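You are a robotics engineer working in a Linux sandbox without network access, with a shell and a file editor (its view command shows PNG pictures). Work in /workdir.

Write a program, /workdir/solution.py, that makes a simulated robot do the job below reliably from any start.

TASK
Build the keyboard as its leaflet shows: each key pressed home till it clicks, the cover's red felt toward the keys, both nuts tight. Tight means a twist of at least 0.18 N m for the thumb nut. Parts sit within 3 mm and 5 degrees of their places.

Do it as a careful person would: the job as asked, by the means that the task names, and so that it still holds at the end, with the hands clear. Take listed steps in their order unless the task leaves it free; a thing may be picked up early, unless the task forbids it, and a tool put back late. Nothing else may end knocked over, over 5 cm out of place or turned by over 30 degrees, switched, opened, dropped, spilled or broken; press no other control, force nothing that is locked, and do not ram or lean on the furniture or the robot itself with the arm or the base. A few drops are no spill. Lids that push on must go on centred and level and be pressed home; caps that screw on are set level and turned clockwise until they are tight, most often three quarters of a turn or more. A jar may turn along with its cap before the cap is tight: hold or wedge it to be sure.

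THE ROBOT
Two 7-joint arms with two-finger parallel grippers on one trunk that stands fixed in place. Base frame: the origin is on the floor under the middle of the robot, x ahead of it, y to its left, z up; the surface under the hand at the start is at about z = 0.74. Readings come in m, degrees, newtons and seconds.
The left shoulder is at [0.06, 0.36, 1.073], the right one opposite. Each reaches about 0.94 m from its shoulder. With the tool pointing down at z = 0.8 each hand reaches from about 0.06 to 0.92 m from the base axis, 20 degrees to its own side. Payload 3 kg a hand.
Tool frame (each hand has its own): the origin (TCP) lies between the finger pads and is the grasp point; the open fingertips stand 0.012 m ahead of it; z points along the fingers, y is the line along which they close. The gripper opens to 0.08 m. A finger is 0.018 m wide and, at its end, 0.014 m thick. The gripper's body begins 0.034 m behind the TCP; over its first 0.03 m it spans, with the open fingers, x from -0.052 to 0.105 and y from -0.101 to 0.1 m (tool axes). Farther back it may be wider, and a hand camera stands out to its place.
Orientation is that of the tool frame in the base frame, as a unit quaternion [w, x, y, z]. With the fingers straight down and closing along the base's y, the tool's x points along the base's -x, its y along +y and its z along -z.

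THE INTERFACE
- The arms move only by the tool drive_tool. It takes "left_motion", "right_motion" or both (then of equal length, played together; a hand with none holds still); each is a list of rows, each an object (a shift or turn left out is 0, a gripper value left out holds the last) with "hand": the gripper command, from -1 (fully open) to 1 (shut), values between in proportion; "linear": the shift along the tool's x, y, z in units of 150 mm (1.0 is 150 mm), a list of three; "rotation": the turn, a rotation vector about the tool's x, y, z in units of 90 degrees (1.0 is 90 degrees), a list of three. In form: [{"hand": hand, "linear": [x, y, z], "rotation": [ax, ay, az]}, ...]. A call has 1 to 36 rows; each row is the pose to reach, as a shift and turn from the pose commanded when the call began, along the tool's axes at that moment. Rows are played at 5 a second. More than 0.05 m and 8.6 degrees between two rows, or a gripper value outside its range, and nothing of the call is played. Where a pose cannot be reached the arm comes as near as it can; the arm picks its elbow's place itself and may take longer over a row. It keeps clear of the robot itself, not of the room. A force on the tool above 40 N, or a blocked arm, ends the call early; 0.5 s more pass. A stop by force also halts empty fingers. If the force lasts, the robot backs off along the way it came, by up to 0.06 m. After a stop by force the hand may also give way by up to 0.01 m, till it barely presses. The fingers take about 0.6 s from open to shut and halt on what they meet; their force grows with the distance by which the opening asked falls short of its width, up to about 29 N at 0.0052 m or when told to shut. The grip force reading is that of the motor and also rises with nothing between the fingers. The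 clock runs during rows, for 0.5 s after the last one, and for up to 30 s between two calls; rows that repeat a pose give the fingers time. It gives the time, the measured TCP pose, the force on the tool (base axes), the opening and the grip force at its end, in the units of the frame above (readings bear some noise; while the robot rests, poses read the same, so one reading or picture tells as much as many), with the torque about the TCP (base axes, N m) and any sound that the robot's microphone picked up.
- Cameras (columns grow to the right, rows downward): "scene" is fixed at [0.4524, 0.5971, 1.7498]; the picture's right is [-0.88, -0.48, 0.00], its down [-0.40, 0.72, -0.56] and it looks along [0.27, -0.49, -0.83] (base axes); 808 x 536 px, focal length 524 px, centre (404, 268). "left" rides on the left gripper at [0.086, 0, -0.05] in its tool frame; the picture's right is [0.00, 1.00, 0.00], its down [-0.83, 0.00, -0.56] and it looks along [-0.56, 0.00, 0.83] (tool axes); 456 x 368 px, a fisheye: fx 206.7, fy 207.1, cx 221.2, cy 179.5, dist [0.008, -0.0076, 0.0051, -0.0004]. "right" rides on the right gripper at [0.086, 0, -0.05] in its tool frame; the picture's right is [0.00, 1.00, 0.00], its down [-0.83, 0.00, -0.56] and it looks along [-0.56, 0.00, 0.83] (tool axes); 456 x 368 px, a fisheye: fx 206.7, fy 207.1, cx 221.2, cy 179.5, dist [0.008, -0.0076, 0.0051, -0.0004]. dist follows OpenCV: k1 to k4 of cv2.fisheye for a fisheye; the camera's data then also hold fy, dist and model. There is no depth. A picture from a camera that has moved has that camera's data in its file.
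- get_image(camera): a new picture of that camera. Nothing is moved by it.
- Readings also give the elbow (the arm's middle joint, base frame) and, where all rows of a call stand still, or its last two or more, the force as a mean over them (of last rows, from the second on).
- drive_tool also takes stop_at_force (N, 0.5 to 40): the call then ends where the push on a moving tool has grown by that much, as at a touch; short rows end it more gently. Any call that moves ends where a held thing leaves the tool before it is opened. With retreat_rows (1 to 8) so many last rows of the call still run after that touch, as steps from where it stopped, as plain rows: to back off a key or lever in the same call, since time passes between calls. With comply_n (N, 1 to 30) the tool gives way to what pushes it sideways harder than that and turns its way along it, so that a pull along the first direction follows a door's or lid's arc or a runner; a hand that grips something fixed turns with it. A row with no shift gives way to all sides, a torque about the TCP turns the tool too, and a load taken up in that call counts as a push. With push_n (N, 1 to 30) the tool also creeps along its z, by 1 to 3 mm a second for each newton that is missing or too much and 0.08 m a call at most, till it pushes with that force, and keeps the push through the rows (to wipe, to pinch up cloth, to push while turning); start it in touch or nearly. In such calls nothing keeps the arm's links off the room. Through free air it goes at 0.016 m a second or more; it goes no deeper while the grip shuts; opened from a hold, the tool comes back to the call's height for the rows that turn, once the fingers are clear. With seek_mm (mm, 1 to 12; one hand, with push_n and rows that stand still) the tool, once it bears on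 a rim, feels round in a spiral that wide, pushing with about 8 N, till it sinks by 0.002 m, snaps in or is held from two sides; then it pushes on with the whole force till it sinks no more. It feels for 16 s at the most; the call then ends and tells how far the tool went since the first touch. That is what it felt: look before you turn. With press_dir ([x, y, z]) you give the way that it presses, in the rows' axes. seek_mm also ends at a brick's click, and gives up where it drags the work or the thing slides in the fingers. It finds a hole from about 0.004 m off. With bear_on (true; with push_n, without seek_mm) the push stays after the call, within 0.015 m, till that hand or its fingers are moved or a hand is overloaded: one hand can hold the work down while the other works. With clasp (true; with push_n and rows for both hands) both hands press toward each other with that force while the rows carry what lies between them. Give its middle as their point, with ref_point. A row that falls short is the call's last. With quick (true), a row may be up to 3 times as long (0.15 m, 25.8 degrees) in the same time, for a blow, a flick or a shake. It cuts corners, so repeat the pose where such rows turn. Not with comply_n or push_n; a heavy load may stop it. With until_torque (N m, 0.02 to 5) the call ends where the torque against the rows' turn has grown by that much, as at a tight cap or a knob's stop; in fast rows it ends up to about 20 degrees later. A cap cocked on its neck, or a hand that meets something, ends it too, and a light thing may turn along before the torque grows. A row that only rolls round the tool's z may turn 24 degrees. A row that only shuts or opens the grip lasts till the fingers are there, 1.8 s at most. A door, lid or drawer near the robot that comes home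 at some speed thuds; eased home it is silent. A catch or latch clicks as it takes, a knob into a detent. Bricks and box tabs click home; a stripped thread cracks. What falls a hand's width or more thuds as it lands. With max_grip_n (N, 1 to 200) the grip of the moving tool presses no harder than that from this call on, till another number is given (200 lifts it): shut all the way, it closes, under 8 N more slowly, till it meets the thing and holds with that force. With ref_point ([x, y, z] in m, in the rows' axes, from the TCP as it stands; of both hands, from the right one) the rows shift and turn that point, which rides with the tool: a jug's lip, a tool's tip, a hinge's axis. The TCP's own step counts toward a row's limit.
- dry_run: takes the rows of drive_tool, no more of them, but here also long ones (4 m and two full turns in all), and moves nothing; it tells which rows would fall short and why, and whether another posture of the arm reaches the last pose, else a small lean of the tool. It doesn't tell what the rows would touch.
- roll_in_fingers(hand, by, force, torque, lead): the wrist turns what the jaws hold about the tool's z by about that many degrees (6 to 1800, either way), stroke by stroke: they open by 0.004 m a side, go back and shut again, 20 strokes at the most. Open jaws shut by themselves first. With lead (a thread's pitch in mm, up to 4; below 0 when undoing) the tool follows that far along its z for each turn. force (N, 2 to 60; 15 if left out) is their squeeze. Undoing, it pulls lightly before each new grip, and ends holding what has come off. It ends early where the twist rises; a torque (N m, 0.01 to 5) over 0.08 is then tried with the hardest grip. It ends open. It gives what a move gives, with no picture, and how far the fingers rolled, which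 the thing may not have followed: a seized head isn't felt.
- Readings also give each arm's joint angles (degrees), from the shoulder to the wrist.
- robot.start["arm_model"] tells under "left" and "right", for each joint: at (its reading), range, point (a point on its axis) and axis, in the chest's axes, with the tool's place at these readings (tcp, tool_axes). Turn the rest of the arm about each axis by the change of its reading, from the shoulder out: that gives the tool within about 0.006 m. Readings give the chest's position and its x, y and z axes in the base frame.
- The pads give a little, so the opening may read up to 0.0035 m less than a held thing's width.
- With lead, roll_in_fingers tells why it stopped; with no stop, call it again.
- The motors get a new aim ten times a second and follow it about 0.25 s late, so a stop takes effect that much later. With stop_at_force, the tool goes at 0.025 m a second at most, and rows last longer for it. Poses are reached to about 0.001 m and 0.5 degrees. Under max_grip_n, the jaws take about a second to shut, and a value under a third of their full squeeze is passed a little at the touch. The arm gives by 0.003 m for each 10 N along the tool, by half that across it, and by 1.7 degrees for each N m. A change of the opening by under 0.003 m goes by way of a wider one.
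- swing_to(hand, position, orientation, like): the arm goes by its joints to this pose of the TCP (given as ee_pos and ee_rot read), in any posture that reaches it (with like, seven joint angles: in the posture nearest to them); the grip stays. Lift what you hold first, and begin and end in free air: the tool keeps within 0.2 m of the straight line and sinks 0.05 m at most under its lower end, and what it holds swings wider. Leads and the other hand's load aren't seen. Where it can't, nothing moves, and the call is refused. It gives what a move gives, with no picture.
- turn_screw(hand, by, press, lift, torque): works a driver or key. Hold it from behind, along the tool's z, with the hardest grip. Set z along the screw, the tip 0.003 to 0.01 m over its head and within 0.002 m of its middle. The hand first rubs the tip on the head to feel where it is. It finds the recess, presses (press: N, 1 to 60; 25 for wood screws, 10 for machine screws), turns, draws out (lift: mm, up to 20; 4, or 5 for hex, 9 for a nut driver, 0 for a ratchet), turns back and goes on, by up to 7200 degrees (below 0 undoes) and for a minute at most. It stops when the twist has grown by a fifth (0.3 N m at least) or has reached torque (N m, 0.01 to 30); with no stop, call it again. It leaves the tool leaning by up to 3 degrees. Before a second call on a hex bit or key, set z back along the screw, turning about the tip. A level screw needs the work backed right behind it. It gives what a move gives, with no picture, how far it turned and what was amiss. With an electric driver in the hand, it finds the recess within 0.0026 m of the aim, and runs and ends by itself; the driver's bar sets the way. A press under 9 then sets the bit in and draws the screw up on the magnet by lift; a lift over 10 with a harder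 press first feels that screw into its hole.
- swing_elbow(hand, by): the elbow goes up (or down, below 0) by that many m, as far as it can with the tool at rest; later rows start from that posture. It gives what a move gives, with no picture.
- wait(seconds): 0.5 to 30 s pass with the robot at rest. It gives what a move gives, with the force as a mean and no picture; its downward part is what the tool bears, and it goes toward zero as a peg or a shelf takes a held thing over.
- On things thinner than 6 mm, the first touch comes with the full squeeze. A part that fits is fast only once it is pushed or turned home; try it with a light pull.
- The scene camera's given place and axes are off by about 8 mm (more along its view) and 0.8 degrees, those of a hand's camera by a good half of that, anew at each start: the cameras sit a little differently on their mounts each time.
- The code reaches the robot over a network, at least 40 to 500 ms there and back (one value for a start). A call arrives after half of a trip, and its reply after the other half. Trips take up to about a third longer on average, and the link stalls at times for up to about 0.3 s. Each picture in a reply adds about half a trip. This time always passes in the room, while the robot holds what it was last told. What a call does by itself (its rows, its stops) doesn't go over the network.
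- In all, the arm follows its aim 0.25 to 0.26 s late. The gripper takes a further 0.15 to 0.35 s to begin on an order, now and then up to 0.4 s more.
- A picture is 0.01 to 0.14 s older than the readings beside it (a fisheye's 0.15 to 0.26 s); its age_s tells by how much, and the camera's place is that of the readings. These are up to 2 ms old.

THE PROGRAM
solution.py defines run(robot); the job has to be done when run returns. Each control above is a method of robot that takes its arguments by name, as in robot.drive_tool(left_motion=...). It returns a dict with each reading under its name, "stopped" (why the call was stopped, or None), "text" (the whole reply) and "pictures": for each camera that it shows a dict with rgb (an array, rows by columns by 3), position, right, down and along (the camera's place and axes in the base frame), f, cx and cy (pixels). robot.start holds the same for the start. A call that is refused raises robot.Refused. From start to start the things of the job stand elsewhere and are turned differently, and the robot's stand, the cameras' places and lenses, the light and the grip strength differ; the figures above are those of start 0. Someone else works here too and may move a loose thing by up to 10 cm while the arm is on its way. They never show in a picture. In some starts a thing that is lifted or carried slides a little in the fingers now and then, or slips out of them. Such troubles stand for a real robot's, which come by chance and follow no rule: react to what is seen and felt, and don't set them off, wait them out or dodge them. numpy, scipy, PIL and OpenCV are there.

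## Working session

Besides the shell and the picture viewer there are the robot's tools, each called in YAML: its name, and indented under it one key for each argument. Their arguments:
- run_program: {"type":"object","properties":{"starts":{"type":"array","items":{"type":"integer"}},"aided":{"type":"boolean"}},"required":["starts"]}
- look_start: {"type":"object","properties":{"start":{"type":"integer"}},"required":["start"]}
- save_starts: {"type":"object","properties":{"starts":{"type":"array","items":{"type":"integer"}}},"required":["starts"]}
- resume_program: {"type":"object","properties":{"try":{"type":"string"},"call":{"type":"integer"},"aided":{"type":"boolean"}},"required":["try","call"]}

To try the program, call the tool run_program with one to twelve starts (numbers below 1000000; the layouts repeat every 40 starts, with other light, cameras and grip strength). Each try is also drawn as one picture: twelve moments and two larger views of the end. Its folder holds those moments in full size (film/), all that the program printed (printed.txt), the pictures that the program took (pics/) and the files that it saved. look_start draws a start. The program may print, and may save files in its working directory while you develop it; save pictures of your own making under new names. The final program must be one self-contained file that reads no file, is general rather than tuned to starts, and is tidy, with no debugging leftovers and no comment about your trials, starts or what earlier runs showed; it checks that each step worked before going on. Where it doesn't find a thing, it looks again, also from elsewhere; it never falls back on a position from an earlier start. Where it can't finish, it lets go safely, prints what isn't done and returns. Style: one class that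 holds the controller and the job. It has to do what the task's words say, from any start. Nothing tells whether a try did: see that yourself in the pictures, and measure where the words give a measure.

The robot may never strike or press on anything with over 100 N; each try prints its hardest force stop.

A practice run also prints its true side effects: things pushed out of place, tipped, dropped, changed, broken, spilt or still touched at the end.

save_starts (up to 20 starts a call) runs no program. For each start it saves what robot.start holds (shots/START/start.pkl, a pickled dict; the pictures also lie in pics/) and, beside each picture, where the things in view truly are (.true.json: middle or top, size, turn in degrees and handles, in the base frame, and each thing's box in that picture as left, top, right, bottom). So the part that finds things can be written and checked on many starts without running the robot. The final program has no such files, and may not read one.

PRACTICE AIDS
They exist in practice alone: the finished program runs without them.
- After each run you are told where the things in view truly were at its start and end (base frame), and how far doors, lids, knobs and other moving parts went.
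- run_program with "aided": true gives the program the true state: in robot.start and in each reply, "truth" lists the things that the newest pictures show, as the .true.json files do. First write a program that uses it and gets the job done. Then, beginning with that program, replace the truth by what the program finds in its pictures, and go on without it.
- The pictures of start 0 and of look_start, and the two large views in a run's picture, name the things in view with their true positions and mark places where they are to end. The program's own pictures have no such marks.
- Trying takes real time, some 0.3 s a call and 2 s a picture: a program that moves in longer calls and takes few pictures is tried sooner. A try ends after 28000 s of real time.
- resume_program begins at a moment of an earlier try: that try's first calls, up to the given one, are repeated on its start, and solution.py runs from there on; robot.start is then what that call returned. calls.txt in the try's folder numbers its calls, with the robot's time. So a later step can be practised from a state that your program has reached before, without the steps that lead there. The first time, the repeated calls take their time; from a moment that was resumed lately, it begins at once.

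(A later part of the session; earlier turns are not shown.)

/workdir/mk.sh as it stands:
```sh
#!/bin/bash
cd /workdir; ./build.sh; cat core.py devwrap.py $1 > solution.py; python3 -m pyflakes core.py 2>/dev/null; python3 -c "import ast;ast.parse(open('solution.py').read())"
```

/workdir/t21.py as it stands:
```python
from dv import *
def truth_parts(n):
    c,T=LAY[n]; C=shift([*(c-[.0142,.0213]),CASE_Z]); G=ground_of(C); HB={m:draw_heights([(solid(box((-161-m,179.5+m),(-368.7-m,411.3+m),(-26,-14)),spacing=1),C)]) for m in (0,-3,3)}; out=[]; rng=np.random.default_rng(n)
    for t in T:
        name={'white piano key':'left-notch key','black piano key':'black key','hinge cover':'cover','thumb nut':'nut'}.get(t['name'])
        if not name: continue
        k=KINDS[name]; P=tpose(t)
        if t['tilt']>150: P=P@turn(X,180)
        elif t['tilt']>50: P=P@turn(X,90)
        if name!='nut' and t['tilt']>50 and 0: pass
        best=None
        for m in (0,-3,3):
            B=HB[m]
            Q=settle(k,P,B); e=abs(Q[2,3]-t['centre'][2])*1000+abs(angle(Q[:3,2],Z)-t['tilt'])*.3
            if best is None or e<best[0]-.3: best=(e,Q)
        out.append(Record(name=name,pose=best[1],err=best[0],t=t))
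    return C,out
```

```bash
cd /workdir && cat src/i_job.py
```

```text
# ---------------------------------------------------------------- the controller and the job

PARKED = {hand: shift([0.38, 0.48 * side, 1.0]) @ POINTING_DOWN for hand, side in SIDE.items()}
# How far above its seat a part first meets the case, and from where down its pins, slot or studs guide it.
ENTRY = {"white": (9.4 * MM, 7.8 * MM), "black": (18 * MM, 16 * MM), "cover": (21 * MM, 14 * MM), "nut": (11 * MM, 7.5 * MM)}
SEARCH_STEPS = np.array([(0, 0, 0), (0, 0, 0), (1.2, 0, 0), (-1.2, 0, 0), (0, 0.9, 0), (0, -0.9, 0)]) * MM
SLOT_STEPS = np.array([(0, 0, 0), (0, 0, 0), (0, 0.9, 0), (0, -0.9, 0)]) * MM
BLACK_NOSE = np.array([-38.3, 0, -15]) * MM
THREAD_PITCH, THREAD_TURNS, TIGHT = 0.9 * MM, 6.5, 0.28
SURVEY_OFFSETS = ((0, 0), (50, 70), (-50, -70), (60, -40), (-30, 45))


class Setback(Exception):
    """Something did not go as planned; the step may be tried again."""


class Surprise(Setback):
    """A setback that was only seen: the hands have not touched anything."""


class Builder:
    """Drives the robot and keeps track of the case, the loose parts and the steps that are done."""

    def __init__(self, robot):
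        self.robot, self.state = robot, robot.start
        self.mounts = {hand: np.eye(4) for hand in SIDE}
        self.bench = self.anchor = self.case = self.ground = None
        self.loose, self.seated, self.lost_at, self.doubted, self.misses = [], [], [], [], []
        self.held = self.dropped = None
        self.unlatched, self.clicked = 0, False
        self.survey_offsets = itertools.cycle(SURVEY_OFFSETS)

    # ------------------------------------------------------------ readings and plain moves

    def tool(self, hand):
        w, x, y, z = self.state[f"{hand}_ee_rot"]
        pose = shift(self.state[f"{hand}_ee_pos"])
        pose[:3, :3] = Rotation.from_quat([x, y, z, w]).as_matrix()
        return pose

    def width(self, hand):
        return self.state[f"{hand}_width"]

    def rows(self, hand, poses):
        steps = inverse(self.tool(hand)) @ np.array(poses)
        return [{"linear": (step[:3, 3] / 0.15).tolist(), "rotation": (turn_of(step) / 90).tolist()} for step in steps]

    def command(self, control, **arguments):
        """Calls one of the robot's controls and heeds what it heard and felt; says whether it was stopped early."""
        try:
            self.state = control(**arguments)
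        except self.robot.Refused as refusal:
            raise Setback(f"the robot refused a move ({refusal})") from None
        heard, held = str(self.state.get("heard")), self.held
        self.unlatched = max(self.unlatched + heard.count("pop") - heard.count("snap"), 0)
        self.clicked |= "snap" in heard
        if held and self.width(held.hand) < held.width - 3.5 * MM:
            self.lost_at.append(self.tool(held.hand)[:3, 3])
            self.held, self.dropped = None, held.name
            raise Setback(f"the {held.name} left the fingers")
        return bool(self.state.get("stopped"))

    def drive(self, hand, rows, **options):
        return self.command(self.robot.drive_tool, **{f"{hand}_motion": rows}, **options)

    def open_to(self, hand, opening, **options):
        self.drive(hand, [{"hand": float(np.clip(1 - 2 * opening / OPEN, -1, 1))}], **options)

    def glide(self, hand, target):
        """Moves through free air, starting and ending softly."""
        path = way_points(hand, self.tool(hand), target)
        degrees = sum(gap(a, b)[1] for a, b in zip(path, path[1:]))
        for end in (path[len(path) // 2], target) if degrees > 165 else (target,):
            distance, turned = gap(self.tool(hand), end)
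            shares = np.linspace(0, 1, 2 + int(1.5 * max(distance / 0.07, turned / 17, 0.7)))[1:]
            rows = self.rows(hand, between(hand, self.tool(hand), end, shares ** 2 * (3 - 2 * shares)))
            if self.drive(hand, rows + rows[-1:] * 3, quick=True):
                raise Setback(f"the {hand} arm was stopped on its way")
        if np.greater(gap(self.tool(hand), target), (12 * MM, 5)).any():
            raise Setback(f"the {hand} arm fell short")

    def align(self, hand, target, tolerance):
        """Takes out what is left between the tool and a near pose."""
        for _ in range(4):
            distance, degrees = gap(self.tool(hand), target)
            if distance < tolerance and degrees < tolerance / MM:
                return
            share = 0.7 if distance < 2 * MM else 1
            self.drive(hand, self.rows(hand, between(hand, self.tool(hand), target, [share] * 2)))

    def feel(self, hand, offset, force, pace=2.5 * MM, slow_for=15 * MM):
        """Shifts the tool, the last part slowly, and stops at a touch; says whether it touched."""
        length = np.linalg.norm(offset)
        fast = max(length - slow_for, 0)
        marks = np.concatenate([np.linspace(0, fast, 1 + int(np.ceil(fast / (5 * MM))))[1:],
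                                np.linspace(fast, length, 2 + int((length - fast) / pace))[1:], [length]])
        poses = [shift(unit(offset) * mark) @ self.tool(hand) for mark in marks]
        return self.drive(hand, self.rows(hand, poses), stop_at_force=force)

    def ease(self, hand, target, pace):
        """Moves the tool slowly to a near pose and stops at a light touch; says whether it touched."""
        distance, degrees = gap(self.tool(hand), target)
        shares = np.linspace(0, 1, 2 + min(int(max(distance, degrees * MM) / pace), 33))[1:]
        return self.drive(hand, self.rows(hand, between(hand, self.tool(hand), target, [*shares, 1])), stop_at_force=3)

    def rise(self, hand, offset):
        """Takes the tool straight away from where it worked."""
        self.glide(hand, shift(offset) @ self.tool(hand))

    def can_follow(self, hand, corners):
        """Whether the arm can go through the given poses from where it is."""
        poses = [self.tool(hand)]
        for corner in corners:
            poses += list(between(hand, poses[-1], corner, (0.25, 0.5, 0.75, 1)))
        rows, last = self.rows(hand, poses[1:]), np.zeros(3)
        for row in rows:
            rotation = np.array(row["rotation"])
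            last = min(rotation, rotation - 4 * unit(rotation), key=lambda r: np.linalg.norm(r - last))
            row["rotation"] = last.tolist()
        try:
            return f"{hand} hand would fall short" not in self.robot.dry_run(**{f"{hand}_motion": rows})
        except self.robot.Refused:
            return False

    def route(self, hand, start, target, chart):
        load = carry(self.held.pose, KINDS[self.held.name].shape.points) if self.held and self.held.hand == hand else None
        return find_route(chart, hand, start, target, self.width(hand), load)

    def travel(self, hand, target):
        """Brings the tool to a pose by a way that is clear of all that is known."""
        self.clear_other(hand)
        corners = self.route(hand, self.tool(hand), target, self.chart())
        if corners is None:
            raise Setback(f"no free way for the {hand} hand")
        for corner in corners:
            self.glide(hand, corner)

    def park(self, hand):
        if gap(self.tool(hand), PARKED[hand])[0] > 0.02:
            for corner in self.route(hand, self.tool(hand), PARKED[hand], self.chart()) or [
                    shift([-0.05, 0, 0.08]) @ self.tool(hand), PARKED[hand]]:
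                self.glide(hand, corner)

    def clear_other(self, hand):
        self.park("left" if hand == "right" else "right")

    # ------------------------------------------------------------ what is where

    def built(self):
        """The solids of the case and of what is already in it."""
        return [(CASE, self.case)] + [(KINDS[name].shape, self.case @ seat) for name, seat in self.seated]

    def assembly(self):
        """The same as one solid, in the axes of the case."""
        return assembled([(CASE, np.eye(4))] + [(KINDS[name].shape, seat) for name, seat in self.seated])

    def bulk(self):
        return [(CASE_BULK, self.case)] + self.built()[1:]

    def others(self, without=None):
        return [(KINDS[part.name].shape, part.pose) for part in self.loose if part is not without]

    def solids(self, without=None):
        return self.built() + [(BOARD, self.bench)] + self.others(without)

    def blockers(self, point, without=None):
        near = [(shape, pose) for shape, pose in self.others(without) if np.linalg.norm(pose[:3, 3] - point) < 0.15]
        return self.bulk() + [(STAND, self.bench)] + near

    def chart(self, without=None, steps=None):
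        """The heights of all things but one, with the given steps taken as done."""
        members = [(FURNITURE, self.bench), (CASE_BULK, self.case)]
        members += [(KINDS[name].shape, self.case @ seat) for name, seat in (self.seated if steps is None else steps)]
        unsure = [pose[:3, 3] for pose in self.doubted] if any(self.missing().values()) else []
        return make_chart(draw_heights(members + self.others(without)), self.bench, unsure)

    def missing(self):
        """How many parts of each family are neither in place nor known to lie anywhere."""
        names = [name for name, _ in self.seated] + [part.name for part in self.loose]
        return {family: sum(name in NAMES[family] for name, _ in STEPS) - sum(name in NAMES[family] for name in names)
                for family in FOOTPRINTS}

    # ------------------------------------------------------------ looking

    def photograph(self, hand):
        """Takes a picture once the arm has come to rest."""
        for _ in range(4):
            before = self.tool(hand)
            self.command(self.robot.wait, seconds=0.5)
            if np.less(gap(before, self.tool(hand)), (0.6 * MM, 0.2)).all():
                break
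        picture = self.robot.get_image(camera=hand)["pictures"][hand]
        return make_view(picture, self.mounts[hand], self.tool(hand), self.width(hand))

    def look(self, hands, point, toward, distance, yaw=None):
        """Takes a picture of a point from about a direction, with the hand that does it best; or None."""
        chart, options = self.chart(), []
        for hand in hands:
            idle = gap(self.tool(hand), PARKED[hand])[0] < 0.02
            options += [(cost + idle, hand, tool) for cost, tool in itertools.islice(
                view_options(chart, hand, self.tool(hand), point, toward, distance, yaw), 12)]
        for _, hand, tool in sorted(options, key=lambda option: option[0]):
            corners = self.route(hand, self.tool(hand), tool, chart)
            self.clear_other(hand)
            if corners and self.can_follow(hand, corners):
                for corner in corners:
                    self.glide(hand, corner)
                if self.width(hand) < OPEN - 4 * MM:
                    self.open_to(hand, OPEN)
                return self.photograph(hand)
        return None

    def find_case(self):
        """Finds the case, and with it how each camera really sits on its hand."""
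        middle, spots = np.array([0.7, 0, CASE_Z]), []
        for offset in (0, 0.08, -0.08, 0.16):
            for hand in SIDE:
                spots.append(spot_case(self.photograph(hand), middle, 0.16, 0.3))
            best = max(spots, key=lambda spot: spot.score)
            if best.score > 0.3:
                break
            for hand, side in SIDE.items():
                self.glide(hand, shift([0.48 + offset, 0.22 * side, 1.0]) @ POINTING_DOWN)
        self.bench = self.case = best.pose
        sightings = []
        for hand, side in SIDE.items():
            for yaw, distance in ((0, 0.19), (-80 * side, 0.17), (-35 * side, 0.21), (30 * side, 0.2)):
                if sum(sighting[0] == hand for sighting in sightings) < 3:
                    view = self.look([hand], carry(self.case, 20 * MM * Y), turn(Z, yaw)[:3, :3] @ [-0.45, 0, 1], distance, yaw)
                    borne, pose = sight_case(view, self.case) if view else (0, None)
                    if borne > 0.42:
                        sightings.append((hand, view.given, inverse(view.pose) @ pose))
        if {sighting[0] for sighting in sightings} != set(SIDE):
            raise Setback("the case was not found")
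        self.case, self.mounts = solve_mounts(sightings, self.case)
        self.bench = self.anchor = self.case
        self.ground = draw_heights([(BOARD, self.bench)])

    def check_case(self):
        """Looks at the case with a free hand, and finds it again if it has been moved."""
        hands = [hand for hand in SIDE if not self.held or hand != self.held.hand]
        views = self.weighed([self.look(hands, carry(self.case, 20 * MM * Y), [-0.6, side, 1], 0.21) for side in (0.3, -0.3)])
        borne, pose = resight_case(views, self.assembly(), self.case)
        if borne > 0.42:
            self.case = self.anchor = pose

    def weighed(self, views):
        """The views that could be taken, each with its evidence of loose parts."""
        views = [view for view in views if view]
        for view in views:
            weigh_evidence(view, self.bench, self.bulk())
        return views

    def finds(self, views, grid, wanted, without=None):
        known = [part for part in self.loose if part is not without]
        found = search(views, grid, self.ground, self.bulk() + [(STAND, self.bench)], known, wanted) if views else []
        return [part for part in found if part.borne > 0.8 * SURE[KINDS[part.name].family]
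                or all(gap(part.pose, pose)[0] > 10 * MM for pose in self.doubted)]

    def survey(self):
        """Looks over the whole table for the parts that are missing, from other places each time."""
        views, offset = [], next(self.survey_offsets)
        for hand, side in SIDE.items():
            for x, y in ((50, 85), (50, 250), (50, 410), (-185, 410), (-185, 250), (-185, 85)):
                point = carry(self.bench, np.array([x + offset[0], 20 + side * y + offset[1], -14]) * MM)
                views.append(self.look([hand], point, [-0.45, 0, 1], 0.23, yaw=0))
        grid = carry(self.bench, plan_grid(np.array([-0.07, 0.02, 0]), 0.33, 0.58, 2 * MM))
        self.take_in(self.finds(self.weighed(views), grid, self.missing()))

    def search_case(self):
        """Looks for the dropped part on the case."""
        middle = carry(self.case, np.array([10, 20, 15]) * MM)
        views = self.weighed([self.look(SIDE, middle + 0.06 * np.multiply(toward, [0, 1, 0]), toward, 0.17)
                              for toward in ([-0.6, 0.3, 1], [0.25, 0.5, 1], [-0.6, -0.3, 1], [0.25, -0.5, 1])])
        part = views and find_perched(views, self.dropped, middle, 0.15, 0.2, self.solids())
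        if part:
            self.loose.append(part)

    def look_for_missing(self, rounds):
        """Looks where things went missing, then on the case, and then everywhere."""
        places, self.lost_at = self.lost_at, []
        for place, toward in itertools.product(places, ([-0.3, 0, 1], [-0.3, 0.5, 1], [-0.3, -0.5, 1])):
            if any(self.missing().values()):
< truncated lines 286-546 >
            return
        if self.ease(hand, shift(-7 * MM * (Z + rearward)) @ shift(-3 * MM * rearward) @ over, 0.4 * MM):
            target = shift(((self.tool(hand) - tipped)[:3, 3] @ rearward + 1.5 * MM) * rearward) @ target
            if self.sink(hand, shift(max(lift, 14 * MM) * Z) @ target) and lift < 13 * MM:
                self.sink(hand, shift(lift * Z) @ target)

    def aim(self, seat, hover):
        """Looks at the held part over its seat; gives the tool's pose that would put it there."""
        held, hand = self.held, self.held.hand
        for _ in range(2):
            self.sight_seat(self.sight_load())
            part = inverse(self.case) @ self.tool(hand) @ held.pose
            target = self.case @ seat @ turn(Z, heading(part[:3, 0]) if held.name == "nut" else 0) @ inverse(held.pose)
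            if np.less(gap(self.tool(hand), hover @ target), (5 * MM, 3)).all():
                break
            self.glide(hand, hover @ target)
        return target

    def lower_in(self, seat):
        """Lowers the held part into its place as far as the fingers can go; gives how far above its seat it then is."""
        held, hand, black = self.held, self.held.hand, self.held.name == "black key"
        entry, caught = ENTRY[KINDS[held.name].family]
        hover = shift(max(entry + 9 * MM, 24 * MM) * Z)
        self.travel(hand, hover @ self.seat_pose(seat))
        for step in SLOT_STEPS if black else SEARCH_STEPS:
            target = self.aim(shift(step) @ seat, hover)
            lift = release_height(self.chart(), target[None], held.width)[0]
            if lift > caught + 0.4 * MM:
                raise Setback(f"the {held.name} sits too deep in the fingers")
            if black:
                self.slot_in(hand, target, lift)
            else:
                self.align(hand, hover @ target, 1.5 * MM)
                self.drop_in(hand, target, lift)
            if step.any() and held.name in ("nut", "cover") and self.tool(hand)[2, 3] - target[2, 3] > caught:
                self.drive(hand, [{}] * 2, push_n=6, seek_mm=3, press_dir=(-self.tool(hand)[2, :3]).tolist())
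            height = self.tool(hand)[2, 3] - target[2, 3]
            if height < max(lift + 0.4 * MM, caught) and gap(self.tool(hand), target)[1] < 2.5:
                return height
            if not black and 0.8 * MM < height - entry < 4 * MM:
                held.gripped = shift((entry - height) * self.tool(hand)[2, :3]) @ held.pose
            self.rise(hand, max(hover[2, 3] - height, 0) * Z)
            self.glide(hand, hover @ target)
        raise Setback(f"the {held.name} does not go into its place")

    def press(self, name, seat, force):
        """Presses a part down with the shut fingers; gives how far above its seat it stays."""
        chart, options = self.chart(), []
        top = KINDS[name].shape.corners[:, 2].max()
        places = ((0, -4), (-30, -4), (-38, 0)) if KINDS[name].family == "white" else ((0, 0),)
        for (rank, place), yaw, pitch, hand in itertools.product(enumerate(places), (0, 180, 90, -90), PITCHES[:9], SIDE):
            tip = np.array([9 * np.sign(-pitch), 0, 12.4]) * MM
            tool = (self.case @ seat @ shift([place[0] * MM, place[1] * MM, top]) @ turn(Z, yaw)
                    @ POINTING_DOWN @ turn(Y, pitch) @ shift(-tip))
            distance, degrees = gap(tool, self.tool(hand))
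            options.append((arm_strain(hand, tool[None])[0] + abs(pitch) / 16 + 2 * rank + 3 * (yaw % 180 > 0)
                            + distance / 0.15 + degrees / 90, hand, tool))
        for cost, hand, tool in sorted(options, key=lambda option: option[0]):
            if cost < np.inf and room(chart, (shift(2 * MM * Z) @ tool)[None], 0)[0] > 0.5 * MM:
                self.open_to(hand, 0)
                self.travel(hand, shift(16 * MM * Z) @ tool)
                touched = self.feel(hand, -(19 + 0.4 * force) * MM * Z, force, pace=1.2 * MM, slow_for=12 * MM)
                height = self.tool(hand)[2, 3] - tool[2, 3]
                self.rise(hand, 30 * MM * Z)
                return height if touched else -np.inf
        raise Setback(f"no way to press the {name}")

    def press_home(self, part, seat):
        """Presses a part that lies on its seat, and makes sure that it is all the way down."""
        part.inspected, height = False, self.press(part.name, seat, 7)
        if HOME < height < 4 * MM:
            height = self.press(part.name, seat, 15)
        if abs(height) > HOME:
            part.pose = shift(np.clip(height, 0, 12 * MM) * Z) @ self.case @ seat
            raise Setback(f"the {part.name} is not home")
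        if part.name == "no-notch key" and not self.clicked:
            self.press(part.name, seat, 15)
        if part.name == "no-notch key" and not self.clicked:
            part.pose, part.inspected = self.case @ seat @ turn(Z, 180), True
            raise Setback(f"the {part.name} does not click this way round")
        self.forget(part)

    def latch_keys(self):
        """Presses the keys again, the latest first, while one has not clicked or has popped up again."""
        for name, seat in self.seated[::-1]:
            if self.unlatched and name.endswith("key"):
                self.press(name, seat, 15)
        if self.unlatched:
            print("A key is down but was not heard to click.")
        self.unlatched = 0

    def turning_range(self, hand, axis):
        """How far the tool can go round a stud from where it is: clockwise and back, in degrees."""
        chart, tool, limits = self.chart(), self.tool(hand), []
        for way in (-1, 1):
            spins = way * np.arange(0, 331, 10)
            tools = np.array([shift(axis) @ turn(Z, spin) @ shift(-axis) @ tool for spin in spins])
            good = (arm_strain(hand, tools) < np.inf) & (room(chart, tools, 34 * MM) > 0) & (abs(wrist_roll(hand, tools)) < 125)
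            limits.append(spins[max(np.argmin(np.append(good[1:], False)), 0)])
        return limits

    def swing(self, hand, axis, degrees, pace, lead=0.0, **options):
        """Turns the tool about an upright axis, pace degrees a row; says whether it was stopped."""
        spins = np.linspace(0, degrees, 2 + int(abs(degrees) / pace))[1:]
        poses = [shift(axis + lead * spin / 360 * Z) @ turn(Z, spin) @ shift(-axis) @ self.tool(hand) for spin in spins]
        return self.drive(hand, self.rows(hand, poses + poses[-1:]), **options)

    def screw_down(self, seat, travel):
        """Turns the held nut clockwise, stroke by stroke, till it is tight; it has about travel to go down.

        It is run down with a light grip, and tightened with a firm one till the twist stops three strokes in a row.
        """
        hand, axis = self.held.hand, (self.case @ seat)[:3, 3]
        start, opening = self.tool(hand), self.held.width + 9 * MM
        low, high = self.turning_range(hand, axis)
        high = min(high, max(low + 180, 0))
        low, spin, turned, firm, stops = max(low, high - 180), 0, 0, False, 0
        if high - low < 20:
            self.rise(hand, 30 * MM * Z)
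            raise Setback("there is no room to turn the nut with this grip")
        self.open_to(hand, 0, max_grip_n=12)
        while True:
            before = self.tool(hand)
            if firm:
                growth = max(TIGHT - self.state[f"{hand}_moment"][2], 0.1)
                stopped = self.swing(hand, axis, max(low - spin, -100), 3, until_torque=growth)
            else:
                stopped = self.swing(hand, axis, low - spin, 16, THREAD_PITCH, quick=True, until_torque=0.1)
            stroke = (upright_yaw(before) - upright_yaw(self.tool(hand)) + 10) % 360 - 10
            turned, stops = turned + stroke, stops + 1 if firm and stopped else 0
            firm = stopped or turned > THREAD_TURNS * 360
            if self.held:
                part = self.let_go(9 * MM, self.case @ seat, perched=True)
            else:
                self.open_to(hand, opening)
            if stops == 3 or turned > 2 * THREAD_TURNS * 360:
                self.rise(hand, 30 * MM * Z)
                if stops < 3:
                    raise Setback("the nut does not get tight")
                return part
            self.swing(hand, axis, high - spin + stroke, 22, quick=True)
            spin, sunk = high, min(THREAD_PITCH * turned / 360, travel)
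            self.align(hand, shift(axis - sunk * Z) @ turn(Z, spin) @ shift(-axis) @ start, 0.9 * MM)
            self.open_to(hand, 0, max_grip_n=200 if firm else 12)

    def install(self, name, seat):
        """Puts the held part in its place and makes sure that it is home."""
        hand, height = self.held.hand, self.lower_in(seat)
        if name == "nut":
            part = self.screw_down(seat, height)
        else:
            part = self.let_go(RELEASE, self.case @ seat, perched=True)
            self.rise(hand, 18 * MM * Z)
        self.press_home(part, seat)

    def finish_in_place(self, part, seat):
        """Brings a part home that already lies over its pins or its stud."""
        if part.name == "nut":
            move = self.choose_move(part, seat)
            if move is None or move.goal is not None:
                raise Setback("no way to grip the nut on its stud")
            self.grip(part, move)
            part = self.screw_down(seat, max(part.pose[2, 3] - (self.case @ seat)[2, 3], 0))
        self.press_home(part, seat)

    # ------------------------------------------------------------ the job

    def next_part(self, name):
        """The loose part that is most likely of the named kind, looked at closely."""
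        def doubt(part):
            margin = part.score - part.rivals[name].score if name in part.rivals else 0.3 * (part.name != name)
            return (not part.perched, margin * (1 if part.inspected else 0.2) + 0.001 * (part.name != name),
                    np.linalg.norm(part.pose[:3, 3] - self.case[:3, 3]))

        while True:
            parts = [part for part in self.loose if KINDS[part.name].family == KINDS[name].family]
            if not parts or (self.dropped and self.missing()[KINDS[self.dropped].family] > 0):
                raise Surprise(f"a {name} is missing")
            part = min(parts, key=doubt)
            if part.inspected:
                part.name, part.pose = name, part.rivals[name].pose if part.name != name else part.pose
                return part
            self.inspect(part)

    def hemmed_in(self):
        """The parts on the case, and those behind it that could not be fetched once the keys before them are in."""
        found = []
        for part in self.loose:
            if part.perched or carry(inverse(self.case), part.pose[:3, 3])[0] > 0.08:
                index = max(i for i, (name, _) in enumerate(STEPS) if name == part.name)
                scene = Record(chart=self.chart(part, STEPS[:index]), thorough=False)
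                if part.perched or not any(good_moves(scene, part.name, part.pose, self.case @ STEPS[index][1])):
                    found.append((part, self.case @ STEPS[index][1]))
        return found

    def back_off(self, hand):
        """Takes a hand away from what it is close to, and sets a twisted arm straight."""
        chart, ways = self.chart(), (Z, unit(Z - self.case[:3, 0]), unit(0.2 * Z - self.case[:3, 0]))
        tools = np.array([shift(length * MM * way) @ self.tool(hand) for length in (0, 40, 80, 130) for way in ways])
        clear = np.flatnonzero(room(chart, tools, self.width(hand)) > 12 * MM)
        if len(clear) and clear[0]:
            self.glide(hand, tools[clear[0]])
        if abs(self.state[f"{hand}_joint angles"][4]) > 110:
            self.rise(hand, np.array([-0.08, 0, 0.12]))
            self.command(self.robot.swing_to, hand=hand, position=PARKED[hand][:3, 3].tolist(),
                         orientation=[0, 0, 1, 0], like=self.robot.start[f"{hand}_joint angles"])

    def recover(self, setback):
        """Gets back to a state from which the job can go on, with both hands empty."""
        for attempt in range(4):
            print(f"Setback: {setback}")
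            try:
                if not attempt and not isinstance(setback, Surprise):
                    for hand in SIDE:
                        self.back_off(hand)
                    self.check_case()
                if self.held and attempt < 2:
                    self.put_aside()
                elif self.held:
                    hand = self.held.hand
                    self.feel(hand, -0.12 * Z, 3)
                    self.let_go(10 * MM, self.tool(hand) @ self.held.pose, perched=True)
                for hand in SIDE:
                    self.back_off(hand)
                return self.look_for_missing(rounds=1)
            except Setback as another:
                setback = another

    def make_room(self):
        """Brings the parts that are hard to get at into the open while the case is still empty."""
        for attempt in range(14):
            parts = self.hemmed_in()
            if not parts:
                return
            part, seat = parts[attempt // 3 % len(parts)]
            try:
                self.inspect(part)
                self.carry_on(part, seat, direct=False)
            except Setback as setback:
                self.recover(setback)

    def lies_over(self, part, seat):
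        offset = inverse(self.case @ seat) @ part.pose
        if part.name == "nut":
            return np.linalg.norm(offset[:2, 3]) < 3 * MM and angle(offset[:3, 2], Z) < 10
        return np.less(gap(offset, np.eye(4)), (5 * MM, 3)).all()

    def do_step(self, name, seat):
        self.unlatched, self.clicked, tries_in_place = int(name.endswith("key")), False, 0
        for _ in range(20):
            try:
                part = self.next_part(name)
                tries_in_place = (tries_in_place + 1) % 3 if self.lies_over(part, seat) else 0
                if tries_in_place:
                    self.finish_in_place(part, seat)
                elif self.carry_on(part, self.case @ seat):
                    self.install(name, seat)
                else:
                    continue
                self.seated.append((name, seat))
                self.dropped = None
                return
            except Setback as setback:
                self.recover(setback)
        raise Setback(f"gave up on the {name}")

    def build(self):
        try:
            self.find_case()
            self.look_for_missing(rounds=3)
            self.make_room()
            for name, seat in STEPS:
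                self.do_step(name, seat)
                self.latch_keys()
        except Setback as setback:
            print(f"Stopped: {setback}. Not done: {', '.join(name for name, _ in STEPS[len(self.seated):])}.")
        for hand in SIDE:
            try:
                self.park(hand)
            except Setback as setback:
                print(f"Setback: {setback}")


def run(robot):
    Builder(robot).build()
```

```bash
cd /workdir && sed -n 284,548p src/i_job.py
```

```text
        for place, toward in itertools.product(places, ([-0.3, 0, 1], [-0.3, 0.5, 1], [-0.3, -0.5, 1])):
            if any(self.missing().values()):
                point = place * [1, 1, 0] + BOARD_Z * Z
                views = self.weighed([self.look(SIDE, point, toward, 0.23)])
                self.take_in(self.finds(views, plan_grid(point, 0.22, 0.22, 2 * MM), self.missing()))
        if self.dropped and self.missing()[KINDS[self.dropped].family]:
            self.search_case()
        for _ in range(rounds):
            if any(self.missing().values()):
                self.survey()

    def take_in(self, parts):
        """Adds parts to the known ones; those that the pictures hardly bear out get a closer look at once."""
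        self.loose += parts
        for part in parts:
            if part.borne < 0.8 * SURE[KINDS[part.name].family] or part.inside < 0.5:
                with contextlib.suppress(Setback):
                    self.inspect(part)

    def forget(self, part):
        self.loose = [other for other in self.loose if other is not part]

    def lose(self, part):
        """Gives up a part's place as wrong; it is to be looked for again."""
        self.forget(part)
        self.doubted.append(part.pose)
        self.lost_at.append(part.pose[:3, 3])

    def check_neighbours(self, views, part):
        """Makes sure that the other parts in view are still where they were."""
        gone = [other for other in self.loose if other is not part and has_gone(views, other)
                and all(gap(other.pose, pose)[0] > 4 * MM for pose in self.doubted)]
        for other in gone:
            self.lose(other)
        if gone:
            raise Surprise(f"a {gone[0].name} has been moved")

    def inspect(self, part):
        """Looks at a part closely from two sides, or from four if in doubt, to be sure what it is and how it lies."""
        kind, point, views, found = KINDS[part.name], part.pose[:3, 3], [], []
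        long = unit(part.pose[:3, np.argmax(kind.size * (1 - abs(part.pose[2, :3])))] * [1, 1, 0])
        across, sure = np.cross(long, Z), SURE[kind.family]
        pairs = [(across, -across), (long, -long)] if kind.family != "nut" else [(1.1 * Y - 0.6 * X, -1.1 * Y - 0.6 * X), (-2 * X, X)]
        by_case, *by_others = (distance_to(shape, carry(inverse(pose) @ part.pose, kind.shape.points)).min() < margin * MM
                               for shape, pose, margin in [(CASE_BULK, self.case, 8), *[(*each, 3) for each in self.others(part)]])
        perched = part.perched or (by_case and self.dropped in NAMES[kind.family])
        grounds = [self.ground] + [draw_heights(self.solids(part))] * (by_case or any(by_others))
        for sides in pairs:
            views += self.weighed([self.look(SIDE, point, Z + 0.55 * side, 0.11 + 0.45 * kind.size.max()) for side in sides])
            if not views:
                continue
            found = [identify(views, kind.family, point, heading(long), ground, self.blockers(point, part), part)
                     for ground in grounds]
            if max(each.borne for each in found) < 0.55 and not part.perched:
                found += self.finds(views, plan_grid(point, 0.11, 0.11, 2 * MM), {kind.family: 1}, part)
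            found = sorted([each for each in found if credible(each) and each.borne > 0.6 * sure], key=lambda each: -each.score)
            if not perched and (not found or (found[0].borne > sure and found[0].lead > 0.03)):
                break
        if perched and views:
            name = self.dropped if self.dropped in NAMES[kind.family] else part.name
            found += filter(None, [find_perched(views, name, point, 0.09, 0.09, self.solids(part), [part.pose])])
        found = [each for each in found if all(gap(each.pose, pose)[0] > 9 * MM for _, pose in self.others(part))]
        if not found:
            self.lose(part)
            raise Surprise(f"the {part.name} is no longer where it was")
        best = max(found, key=lambda each: each.score - 0.08 * each.perched)
        if best.name == "no-notch key" and best.pose[:3, 0] @ part.pose[:3, 0] < 0:
            best.pose = best.pose @ turn(Z, 180)
        vars(part).update(vars(best), inspected=True, views=views)
        self.check_neighbours(views, part)

    def confirm(self, hand, part):
        """Checks from above a part that it still lies as it did; gives the small change of its pose."""
        view, = self.weighed([self.photograph(hand)])
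        blockers = self.blockers(part.pose[:3, 3], part)
        alone = fit_resting([view], part.name, part.pose, self.ground, blockers)
        if has_gone([view], part) or np.greater(gap(alone, part.pose), (3 * MM, 6 if part.name != "nut" else 180)).any():
            part.inspected = False
            raise Surprise(f"the {part.name} has been moved")
        self.check_neighbours([view], part)
        before, part.pose = part.pose, fit_resting(part.views + [view], part.name, part.pose, self.ground, blockers)
        return shift(part.pose[:3, 3] - before[:3, 3]) if part.name == "nut" else part.pose @ inverse(before)

    def sight_load(self):
        """Measures how the held part sits in the fingers; gives the picture."""
        held = self.held
        view = self.photograph(held.hand)
        held.pose, slid = fit_held(view, held.name, held.gripped)
        if slid:
            held.gripped = held.pose
        return view

    def sight_seat(self, view):
        """Measures the case again, in the same picture as the part over it."""
        shape, blockers = self.assembly(), [(KINDS[self.held.name].shape, view.tool @ self.held.pose)]
        pose = fit([view], shape, self.case, (3, 3, 0.25, 0.2, 0.2, 1), (6, 4, 3, 2, 1.5), blockers, prior=self.anchor)
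        if support([view], shape, pose, blockers)[0] < 0.38:
            raise Setback("the case is not where it was")
        self.case = pose

    # ------------------------------------------------------------ handling a part

    def choose_move(self, part, seat, direct=True):
        """The best move for a part that the arm can really make, or None."""
        scene, chart = Record(chart=self.chart(part), thorough=True), self.chart()
        moves = (move for move in good_moves(scene, part.name, part.pose, seat, direct)
                 if all(np.greater(gap(move.tool, miss), (6 * MM, 12)).any() for miss in self.misses[-4:]))
        for move in itertools.islice(moves, 14):
            hand, hover, above = move.hand, shift(move.lift) @ move.tool, shift(40 * MM * Z) @ move.release
            corners = find_route(chart, hand, self.tool(hand), hover, move.opening)
            self.clear_other(hand)
            if corners and self.can_follow(hand, corners + [move.tool, hover, above, move.release]):
                return move
        return None

    def grip(self, part, move):
        """Comes down on a part and shuts the fingers on it."""
        hand, grips = move.hand, grips_of(part.name)
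        self.travel(hand, shift(move.lift) @ move.tool)
        tool = self.confirm(hand, part) @ move.tool
        self.open_to(hand, move.opening)
        self.align(hand, shift(move.lift) @ tool, 1.2 * MM)
        touched = self.feel(hand, -move.lift, 4)
        part.inspected = False
        if touched and gap(self.tool(hand), tool)[0] > 2 * MM:
            self.misses.append(tool)
            self.glide(hand, shift(move.lift) @ tool)
            raise Setback(f"the hand touched something on its way to the {part.name}")
        if not touched:
            self.align(hand, tool, 0.8 * MM)
        self.open_to(hand, 0, max_grip_n=200)
        if not -3 * MM < self.width(hand) - grips.width[move.index] < 1.5 * MM:
            self.misses.append(tool)
            self.open_to(hand, move.opening)
            self.rise(hand, move.lift)
            raise Setback(f"the fingers did not get the {part.name} squarely")
        self.forget(part)
        miss = inverse(tool) @ self.tool(hand)
        pose = inverse(grips.pose[move.index] @ shift(miss[:3, 3] * [1, 0, 1]) @ turn(Y, turn_of(miss)[1]))
        self.held = Record(hand=hand, name=part.name, width=self.width(hand), pose=pose, gripped=pose)

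    def pick(self, part, move):
        self.grip(part, move)
        hand, clear = move.hand, shift(move.lift) @ self.tool(move.hand)
        if part.perched and self.feel(hand, 14 * MM * Z, 8, pace=2 * MM):
            self.let_go(RELEASE, part.pose, perched=True)
            self.glide(hand, clear)
            raise Setback(f"the {part.name} is stuck")
        self.glide(hand, clear)
        self.sight_load()

    def let_go(self, spare, pose, perched=False):
        """Opens the fingers on the held part, which from then on counts as lying at a pose."""
        held, self.held = self.held, None
        part = Record(name=held.name, pose=pose, inside=0.8, inspected=False, perched=perched, rivals={}, views=[])
        self.loose.append(part)
        if perched:
            self.dropped = held.name
        self.open_to(held.hand, held.width + spare)
        return part

    def set_down(self, goal, posed):
        """Lets the held part down till it stands as posed, from where it is to come to rest at goal."""
        held = self.held
        self.travel(held.hand, shift(30 * MM * Z) @ posed @ inverse(held.pose))
        self.sight_load()
        self.glide(held.hand, shift(12 * MM * Z) @ posed @ inverse(held.pose))
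        self.feel(held.hand, -16 * MM * Z, 2, pace=1.2 * MM, slow_for=10 * MM)
        part = self.let_go(10 * MM, goal)
        lift = way_out(self.chart(part), held.hand, self.tool(held.hand), self.width(held.hand), KINDS[part.name].shape, goal)
        self.rise(held.hand, 55 * MM * Z if lift is None else lift)

    def put_aside(self):
        """Sets the held part down on the nearest free spot, whichever way it can."""
        held, scene = self.held, Record(chart=self.chart())
        grip, near = inverse(held.pose), self.tool(held.hand)[:3, 3]
        as_held = spun(np.eye(4), self.tool(held.hand) @ held.pose)
        rests = RESTS[KINDS[held.name].family] + [(rest, 0) for rest in (turn(X, 90), turn(X, -90), turn(X, 180), as_held)]
        for rest, slack in rests:
            goals, tools, costs = set_down_options(scene, held.name, held.hand, rest, slack, [grip], held.width, near)
            if (rest @ grip)[2, 2] < -0.45 and costs.min(initial=np.inf) < np.inf:
                return self.set_down(goals[costs.argmin()], tools[costs.argmin(), 0] @ held.pose)
        raise Setback(f"no place to set the {held.name} down")

    def nudge(self, part):
        """Pushes a part a little way toward where it can be gripped."""
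        push = best_push(Record(chart=self.chart(part)), part.name, part.pose)
        if push is None:
            if part.borne < 0.8 * SURE[KINDS[part.name].family] or part.perched:
                self.lose(part)
            part.inspected = False
            raise Surprise(f"no way to get at the {part.name}")
        hand = push.hand
        self.travel(hand, shift(push.lift) @ push.tool)
        tool = self.confirm(hand, part) @ push.tool
        self.open_to(hand, push.opening)
        self.align(hand, shift(push.lift) @ tool, 1.2 * MM)
        part.inspected = False
        if not self.feel(hand, -push.lift, 4) or push.manner == "drag":
            if push.manner != "drag":
                self.align(hand, tool, 0.8 * MM)
                self.feel(hand, push.stroke, 6, pace=4 * MM)
                self.feel(hand, -3 * MM * push.way, 6)
            elif self.feel(hand, -5 * MM * Z, 3, pace=MM):
                poses = [shift(share * push.stroke) @ self.tool(hand) for share in np.linspace(-0.1, 1, 23).clip(0)]
                self.drive(hand, self.rows(hand, poses), push_n=4, press_dir=(-self.tool(hand)[2, :3]).tolist())
            part.pose = push.outcome if push.length <= LONGEST_PUSH else shift(LONGEST_PUSH * push.way) @ part.pose
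        self.rise(hand, push.lift)

    def carry_on(self, part, seat, direct=True):
        """Makes one move with a part; says whether it is now held ready for its seat."""
        move = self.choose_move(part, seat, direct)
        if move is None:
            self.nudge(part)
            return False
        self.pick(part, move)
        if move.goal is not None:
            self.set_down(move.goal, move.release @ inverse(grips_of(part.name).pose[move.index]))
        return move.goal is None

    # ------------------------------------------------------------ putting a part in its place

    def seat_pose(self, seat):
        """The tool's pose with the held part in its seat."""
        held, grip = self.held, inverse(self.held.pose)
        if held.name == "nut":
            spin = seat_options(Record(chart=self.chart()), "nut", self.case @ seat, grip[None], np.array([held.width]))[held.hand][1][0]
            seat = seat @ turn(Z, spin)
        return self.case @ seat @ grip

    def sink(self, hand, target):
        """Lets the tool down gently to a pose, yielding to what guides it; says whether it got there."""
        for _ in range(5):
            before = self.tool(hand)[:3, 3]
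            stopped, way = self.ease(hand, target, 0.7 * MM), target[:3, 3] - before
            done = self.tool(hand)[:3, 3] - before
            if not stopped or done[2] - way[2] < 0.5 * MM:
                return True
            if done[2] > -0.4 * MM:
                break
            force = np.array(self.state[f"{hand}_wrist_force"]) * [1, 1, 0]
            aside = 0.7 * MM * unit(force) * (np.linalg.norm(force) > 1.5)
            target = shift(done - way * done[2] / way[2] + aside) @ target
            if aside.any():
                self.drive(hand, self.rows(hand, [shift(aside) @ self.tool(hand)]))
        return False

    def drop_in(self, hand, target, lift):
        """Lets the held part straight down over its pins or studs."""
        over = shift((ENTRY[KINDS[self.held.name].family][0] + 3 * MM) * Z) @ target
        if not self.feel(hand, over[:3, 3] - self.tool(hand)[:3, 3], 3, pace=1.5 * MM, slow_for=8 * MM):
            self.align(hand, over, 0.7 * MM)
            self.sink(hand, shift(lift * Z) @ target)

    def slot_in(self, hand, target, lift):
        """Dips a black key's nose into its slot, feels for the slot's front end, and lets the tail down from there."""
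        rearward, nose = self.case[:3, 0], carry(target @ self.held.pose, BLACK_NOSE)
        tipped = shift(nose) @ turn(self.case[:3, 1], -7) @ shift(-nose) @ target
        over = shift(3 * MM * rearward + 21 * MM * Z) @ tipped
        if self.ease(hand, over, 1.5 * MM):
            return
        self.align(hand, over, 0.6 * MM)
        if self.ease(hand, shift(-7 * MM * Z) @ over, 0.8 * MM):
            return
        if self.ease(hand, shift(-7 * MM * (Z + rearward)) @ shift(-3 * MM * rearward) @ over, 0.4 * MM):
```

```bash
cd /workdir && cat devwrap.py; cat lg; export OMP_NUM_THREADS=1 OPENBLAS_NUM_THREADS=1; ./mk.sh; (timeout 550 python3 mock.py 0 > /tmp/m0.txt 2>&1 &) ; timeout 550 python3 mock.py 18 > /tmp/m18.txt 2>&1; tail -20 /tmp/m0.txt /tmp/m18.txt
```

```text
# ---- dev wrapper
import pickle as _pk, time as _t, traceback as _tb, os as _os
np.set_printoptions(precision=1,suppress=True,linewidth=200)
_log=open('log.txt','w'); _shots=open('shots.pkl','wb'); _B=[None]; _stack=[]; _n=[0]; _truth=[None]; _last=[None]
def _pv(T): return np.round(np.r_[T[:3,3]*1000,turn_of(T)],1)
def _tv(h,T): return f"{np.round(T[:3,3]*1000,1)} yaw {upright_yaw(T):.0f} lean {angle(T[:3,2],-Z):.0f}"
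def _w(s):
    b=_B[0]; _log.write(f"{b.state['time_s'] if b else 0:7.1f} #{_n[0]} {' '*len(_stack)}{s}\n"); _log.flush()
_FAM={'white piano key':'white','black piano key':'black','hinge cover':'cover','thumb nut':'nut'}
def _match(name,pose):
    c=[t for t in _truth[0] or [] if _FAM.get(t['name'])==KINDS[name].family]
    if not c: return ''
    t=min(c,key=lambda t:np.linalg.norm(t['centre']-pose[:3,3]))
    return f" | d {np.round((pose[:3,3]-t['centre'])*1000,1)} yaw {wrap(heading(pose[:3,0])-t['yaw']-90):.0f} tilt {angle(pose[:3,2],Z):.0f}/{t['tilt']}"
def _s(x):
    if isinstance(x,np.ndarray): return str(_pv(x)) if x.shape==(4,4) else str(np.round(x*1000,1)) if x.size<7 else 'arr'
    if isinstance(x,Record):
        if hasattr(x,'rivals'): return f"<{x.name} {_pv(x.pose)} {'PERCHED ' if x.perched else ''}sc {getattr(x,'score',0):.2f} b {getattr(x,'borne',0):.2f} in {x.inside:.2f} ar {getattr(x,'around',0):.2f} ld {getattr(x,'lead',0):.2f} riv {' '.join(k[:2]+'%.2f'%g.score for k,g in x.rivals.items() if k!=x.name)}{_match(x.name,x.pose)}>"
        if hasattr(x,'twist'): return f"<move {x.hand} {_tv(x.hand,x.tool)} op {x.opening*1000:.0f} tw {x.twist} n {x.carries} cost {x.cost:.1f} -> {_tv(x.hand,x.release)}>"
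        if hasattr(x,'stroke'): return f"<{x.manner} {x.hand} {_tv(x.hand,x.tool)} op {x.opening*1000:.0f} way {heading(x.way):.0f} len {x.length}>"
        return 'rec'
    if isinstance(x,(list,tuple)): return '['+', '.join(_s(y) for y in x[:16])+']'
    if isinstance(x,float): return '%.4f'%x
    return str(x)[:60]
class _Proxy:
    def __init__(s,r): s._r=r; s.start=r.start; s.Refused=r.Refused
    def __getattr__(s,k):
        def f(**a):
            _n[0]+=1; r=getattr(s._r,k)(**a)
            if k=='get_image':
                _truth[0]=r.get('truth'); b=_B[0]; h=a['camera']; p=dict(r['pictures'][h]); p['rgb']=cv2.imencode('.png',p['rgb'])[1]
                strip=lambda q:Record(**{k:v for k,v in vars(q).items() if k not in('views','rivals')})
                _pk.dump(dict(n=_n[0],hand=h,tool=b.tool(h),width=b.width(h),pic=p,truth=_truth[0],stack=list(_stack),mounts=b.mounts,case=b.case,bench=b.bench,held=b.held,seated=len(b.seated),dropped=b.dropped,loose=[strip(q) for q in b.loose]),_shots); _shots.flush(); _w('picture')
            elif k=='dry_run':
                t=[v for q,v in r.items() if 'short' in q]
                if t: _w('dry: '+t[0][:170])
            else:
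                h='left' if 'left_motion' in a else 'right' if 'right_motion' in a else a.get('hand'); b=_B[0]; b.state=r
                if k=='wait':
                    d=max(np.linalg.norm(np.array(r[q+'_ee_pos'])-_last[0][q+'_ee_pos']) for q in SIDE); _last[0]=r
                    if d>.0005 or r.get('heard'): _w(f". wait {d*1000:.1f} {'HEARD '+str(r['heard']) if r.get('heard') else ''}")
                    return r
                _last[0]=r
                _w(f". {h[0]} {len(a.get(h+'_motion',[]))} {[k for k in a if 'motion' not in k]} {_tv(h,b.tool(h))} F {r[h+'_wrist_force']} M {r[h+'_moment'][2]} w {r[h+'_width']*1000:.1f} j5 {r[h+'_joint angles'][4]:.0f} {'HEARD '+str(r['heard']) if r.get('heard') else ''} {'STOP '+r['stopped'][:110] if r['stopped'] else ''}")
            return r
        return f
def _trace(f,name,skip=0,args=True,after=None):
    def g(*a,**k):
        if args: _w(f"{name} {' '.join(_s(x) for x in a[skip:])}")
        _stack.append(name); t=_t.process_time()
        try: r=f(*a,**k)
        except Setback as e:
            _stack.pop()
            if not getattr(e,'seen',0): e.seen=1; _w(f'SETBACK in {name}: {e}')
            raise
        _stack.pop(); dt=_t.process_time()-t
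        if r is not None and _s(r)!='rec' or after: _w(f"{name} = {_s(r)} {after(*a) if after else ''} {'cpu %.0f'%dt if dt>2 else ''}")
        return r
    return g
for _k in 'survey search_case look_for_missing pick set_down put_aside nudge lower_in press screw_down make_room do_step recover'.split(): setattr(Builder,_k,_trace(getattr(Builder,_k),_k,1))
for _k in 'choose_move hemmed_in confirm turning_range'.split(): setattr(Builder,_k,_trace(getattr(Builder,_k),_k,1,False))
Builder.inspect=_trace(Builder.inspect,'inspect',1,True,lambda b,p:_s(p))
Builder.find_case=_trace(Builder.find_case,'find_case',1,True,lambda b:f"{_pv(b.case)} {[_pv(m) for m in b.mounts.values()]}")
Builder.sight_seat=_trace(Builder.sight_seat,'sight_seat',1,False,lambda b,v:str(_pv(inverse(b.bench)@b.case)))
_fh=fit_held
def fit_held(view,name,held,*a):
    r=_fh(view,name,held,*a); _w(f"fit_held {'SLID' if r[1] else ''} {support([view],KINDS[name].shape,view.tool@r[0])[0]:.2f} {_pv(inverse(held)@r[0])}{_match(name,view.tool@r[0])}"); return r
_se=search
def search(*a):
    r=_se(*a)
    for p in r: _w('found '+_s(p))
    return r
best_push=_trace(best_push,'best_push',1,False); find_perched=_trace(find_perched,'find_perched',1,False)
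def run(robot):
    b=Builder(_Proxy(robot)); _last[0]=robot.start; _B[0]=b
    try: DEV(b) if 'DEV' in globals() else b.build()
    except Exception: _w('CRASH '+_tb.format_exc()); print(_tb.format_exc()[-600:])
    import resource; _w(f'END rss {resource.getrusage(0).ru_maxrss//1024} cpu {_t.process_time():.0f} seated {len(b.seated)}')
#!/bin/bash
# lg RUN [from_call to_call] [a]: compact log
d=runs/$1; [ -d $d ] || d=$(ls -d runs/$1* | tail -1); f=${2:-0}; t=${3:-99999}
awk -v f=$f -v t=$t -v a="$4" '{n=substr($2,2)+0} n>=f&&n<=t&&(a!=""||($3!="."&&$3!="picture"&&$3!="found")||/STOP|HEARD/)' $d/log.txt | sed -E "s/ +/ /g; s/\[ /[/g; s/ \]/]/g; s/-0\.([] ])/0\1/g; s/\.([] ])/\1/g; s/stopped in row/row/; s/the force on the tool changed.*/force/; s/\['stop_at_force'\]/sf/; s/\['quick'\]/q/" | cut -c1-${W:-170}tail: option used in invalid context -- 2
```

```bash
cd /workdir; tail -n 20 /tmp/m0.txt; tail -n 20 /tmp/m18.txt; tail -n 5 mock/0/log.txt mock/18/log.txt | cut -c1-250
```

```text
Setback: no way to get at the both-notch key
       ~^^^^^^^^
  File "/workdir/solution.py", line 2233, in do_step
    part = self.next_part(name)
  File "/workdir/solution.py", line 2164, in next_part
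    self.inspect(part)
    ~~~~~~~~~~~~^^^^^^
  File "/workdir/solution.py", line 2319, in g
    try: r=f(*a,**k)
           ~^^^^^^^^
  File "/workdir/solution.py", line 1765, in inspect
    grounds = [self.ground] + [draw_heights(self.solids(part))] * (by_case or any(by_others))
                              ~~~~~~~~~~~~~~~~~~~~~~~~~~~~~~~~~~^~~~~~~~~~~~~~~~~~~~~~~~~~~~~
TypeError: can't multiply sequence by non-int of type 'numpy.bool'

Setback: the right-notch key is not home
       ~^^^^^^^^
  File "/workdir/solution.py", line 2233, in do_step
    part = self.next_part(name)
  File "/workdir/solution.py", line 2164, in next_part
    self.inspect(part)
    ~~~~~~~~~~~~^^^^^^
  File "/workdir/solution.py", line 2319, in g
    try: r=f(*a,**k)
           ~^^^^^^^^
  File "/workdir/solution.py", line 1765, in inspect
    grounds = [self.ground] + [draw_heights(self.solids(part))] * (by_case or any(by_others))
                              ~~~~~~~~~~~~~~~~~~~~~~~~~~~~~~~~~~^~~~~~~~~~~~~~~~~~~~~~~~~~~~~
TypeError: can't multiply sequence by non-int of type 'numpy.bool'

==> mock/0/log.txt <==
    grounds = [self.ground] + [draw_heights(self.solids(part))] * (by_case or any(by_others))
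                              ~~~~~~~~~~~~~~~~~~~~~~~~~~~~~~~~~~^~~~~~~~~~~~~~~~~~~~~~~~~~~~~
TypeError: can't multiply sequence by non-int of type 'numpy.bool'

  152.6 #161   END rss 255 cpu 119 seated 1

==> mock/18/log.txt <==
    grounds = [self.ground] + [draw_heights(self.solids(part))] * (by_case or any(by_others))
                              ~~~~~~~~~~~~~~~~~~~~~~~~~~~~~~~~~~^~~~~~~~~~~~~~~~~~~~~~~~~~~~~
TypeError: can't multiply sequence by non-int of type 'numpy.bool'

  329.2 #348   END rss 293 cpu 149 seated 3
```

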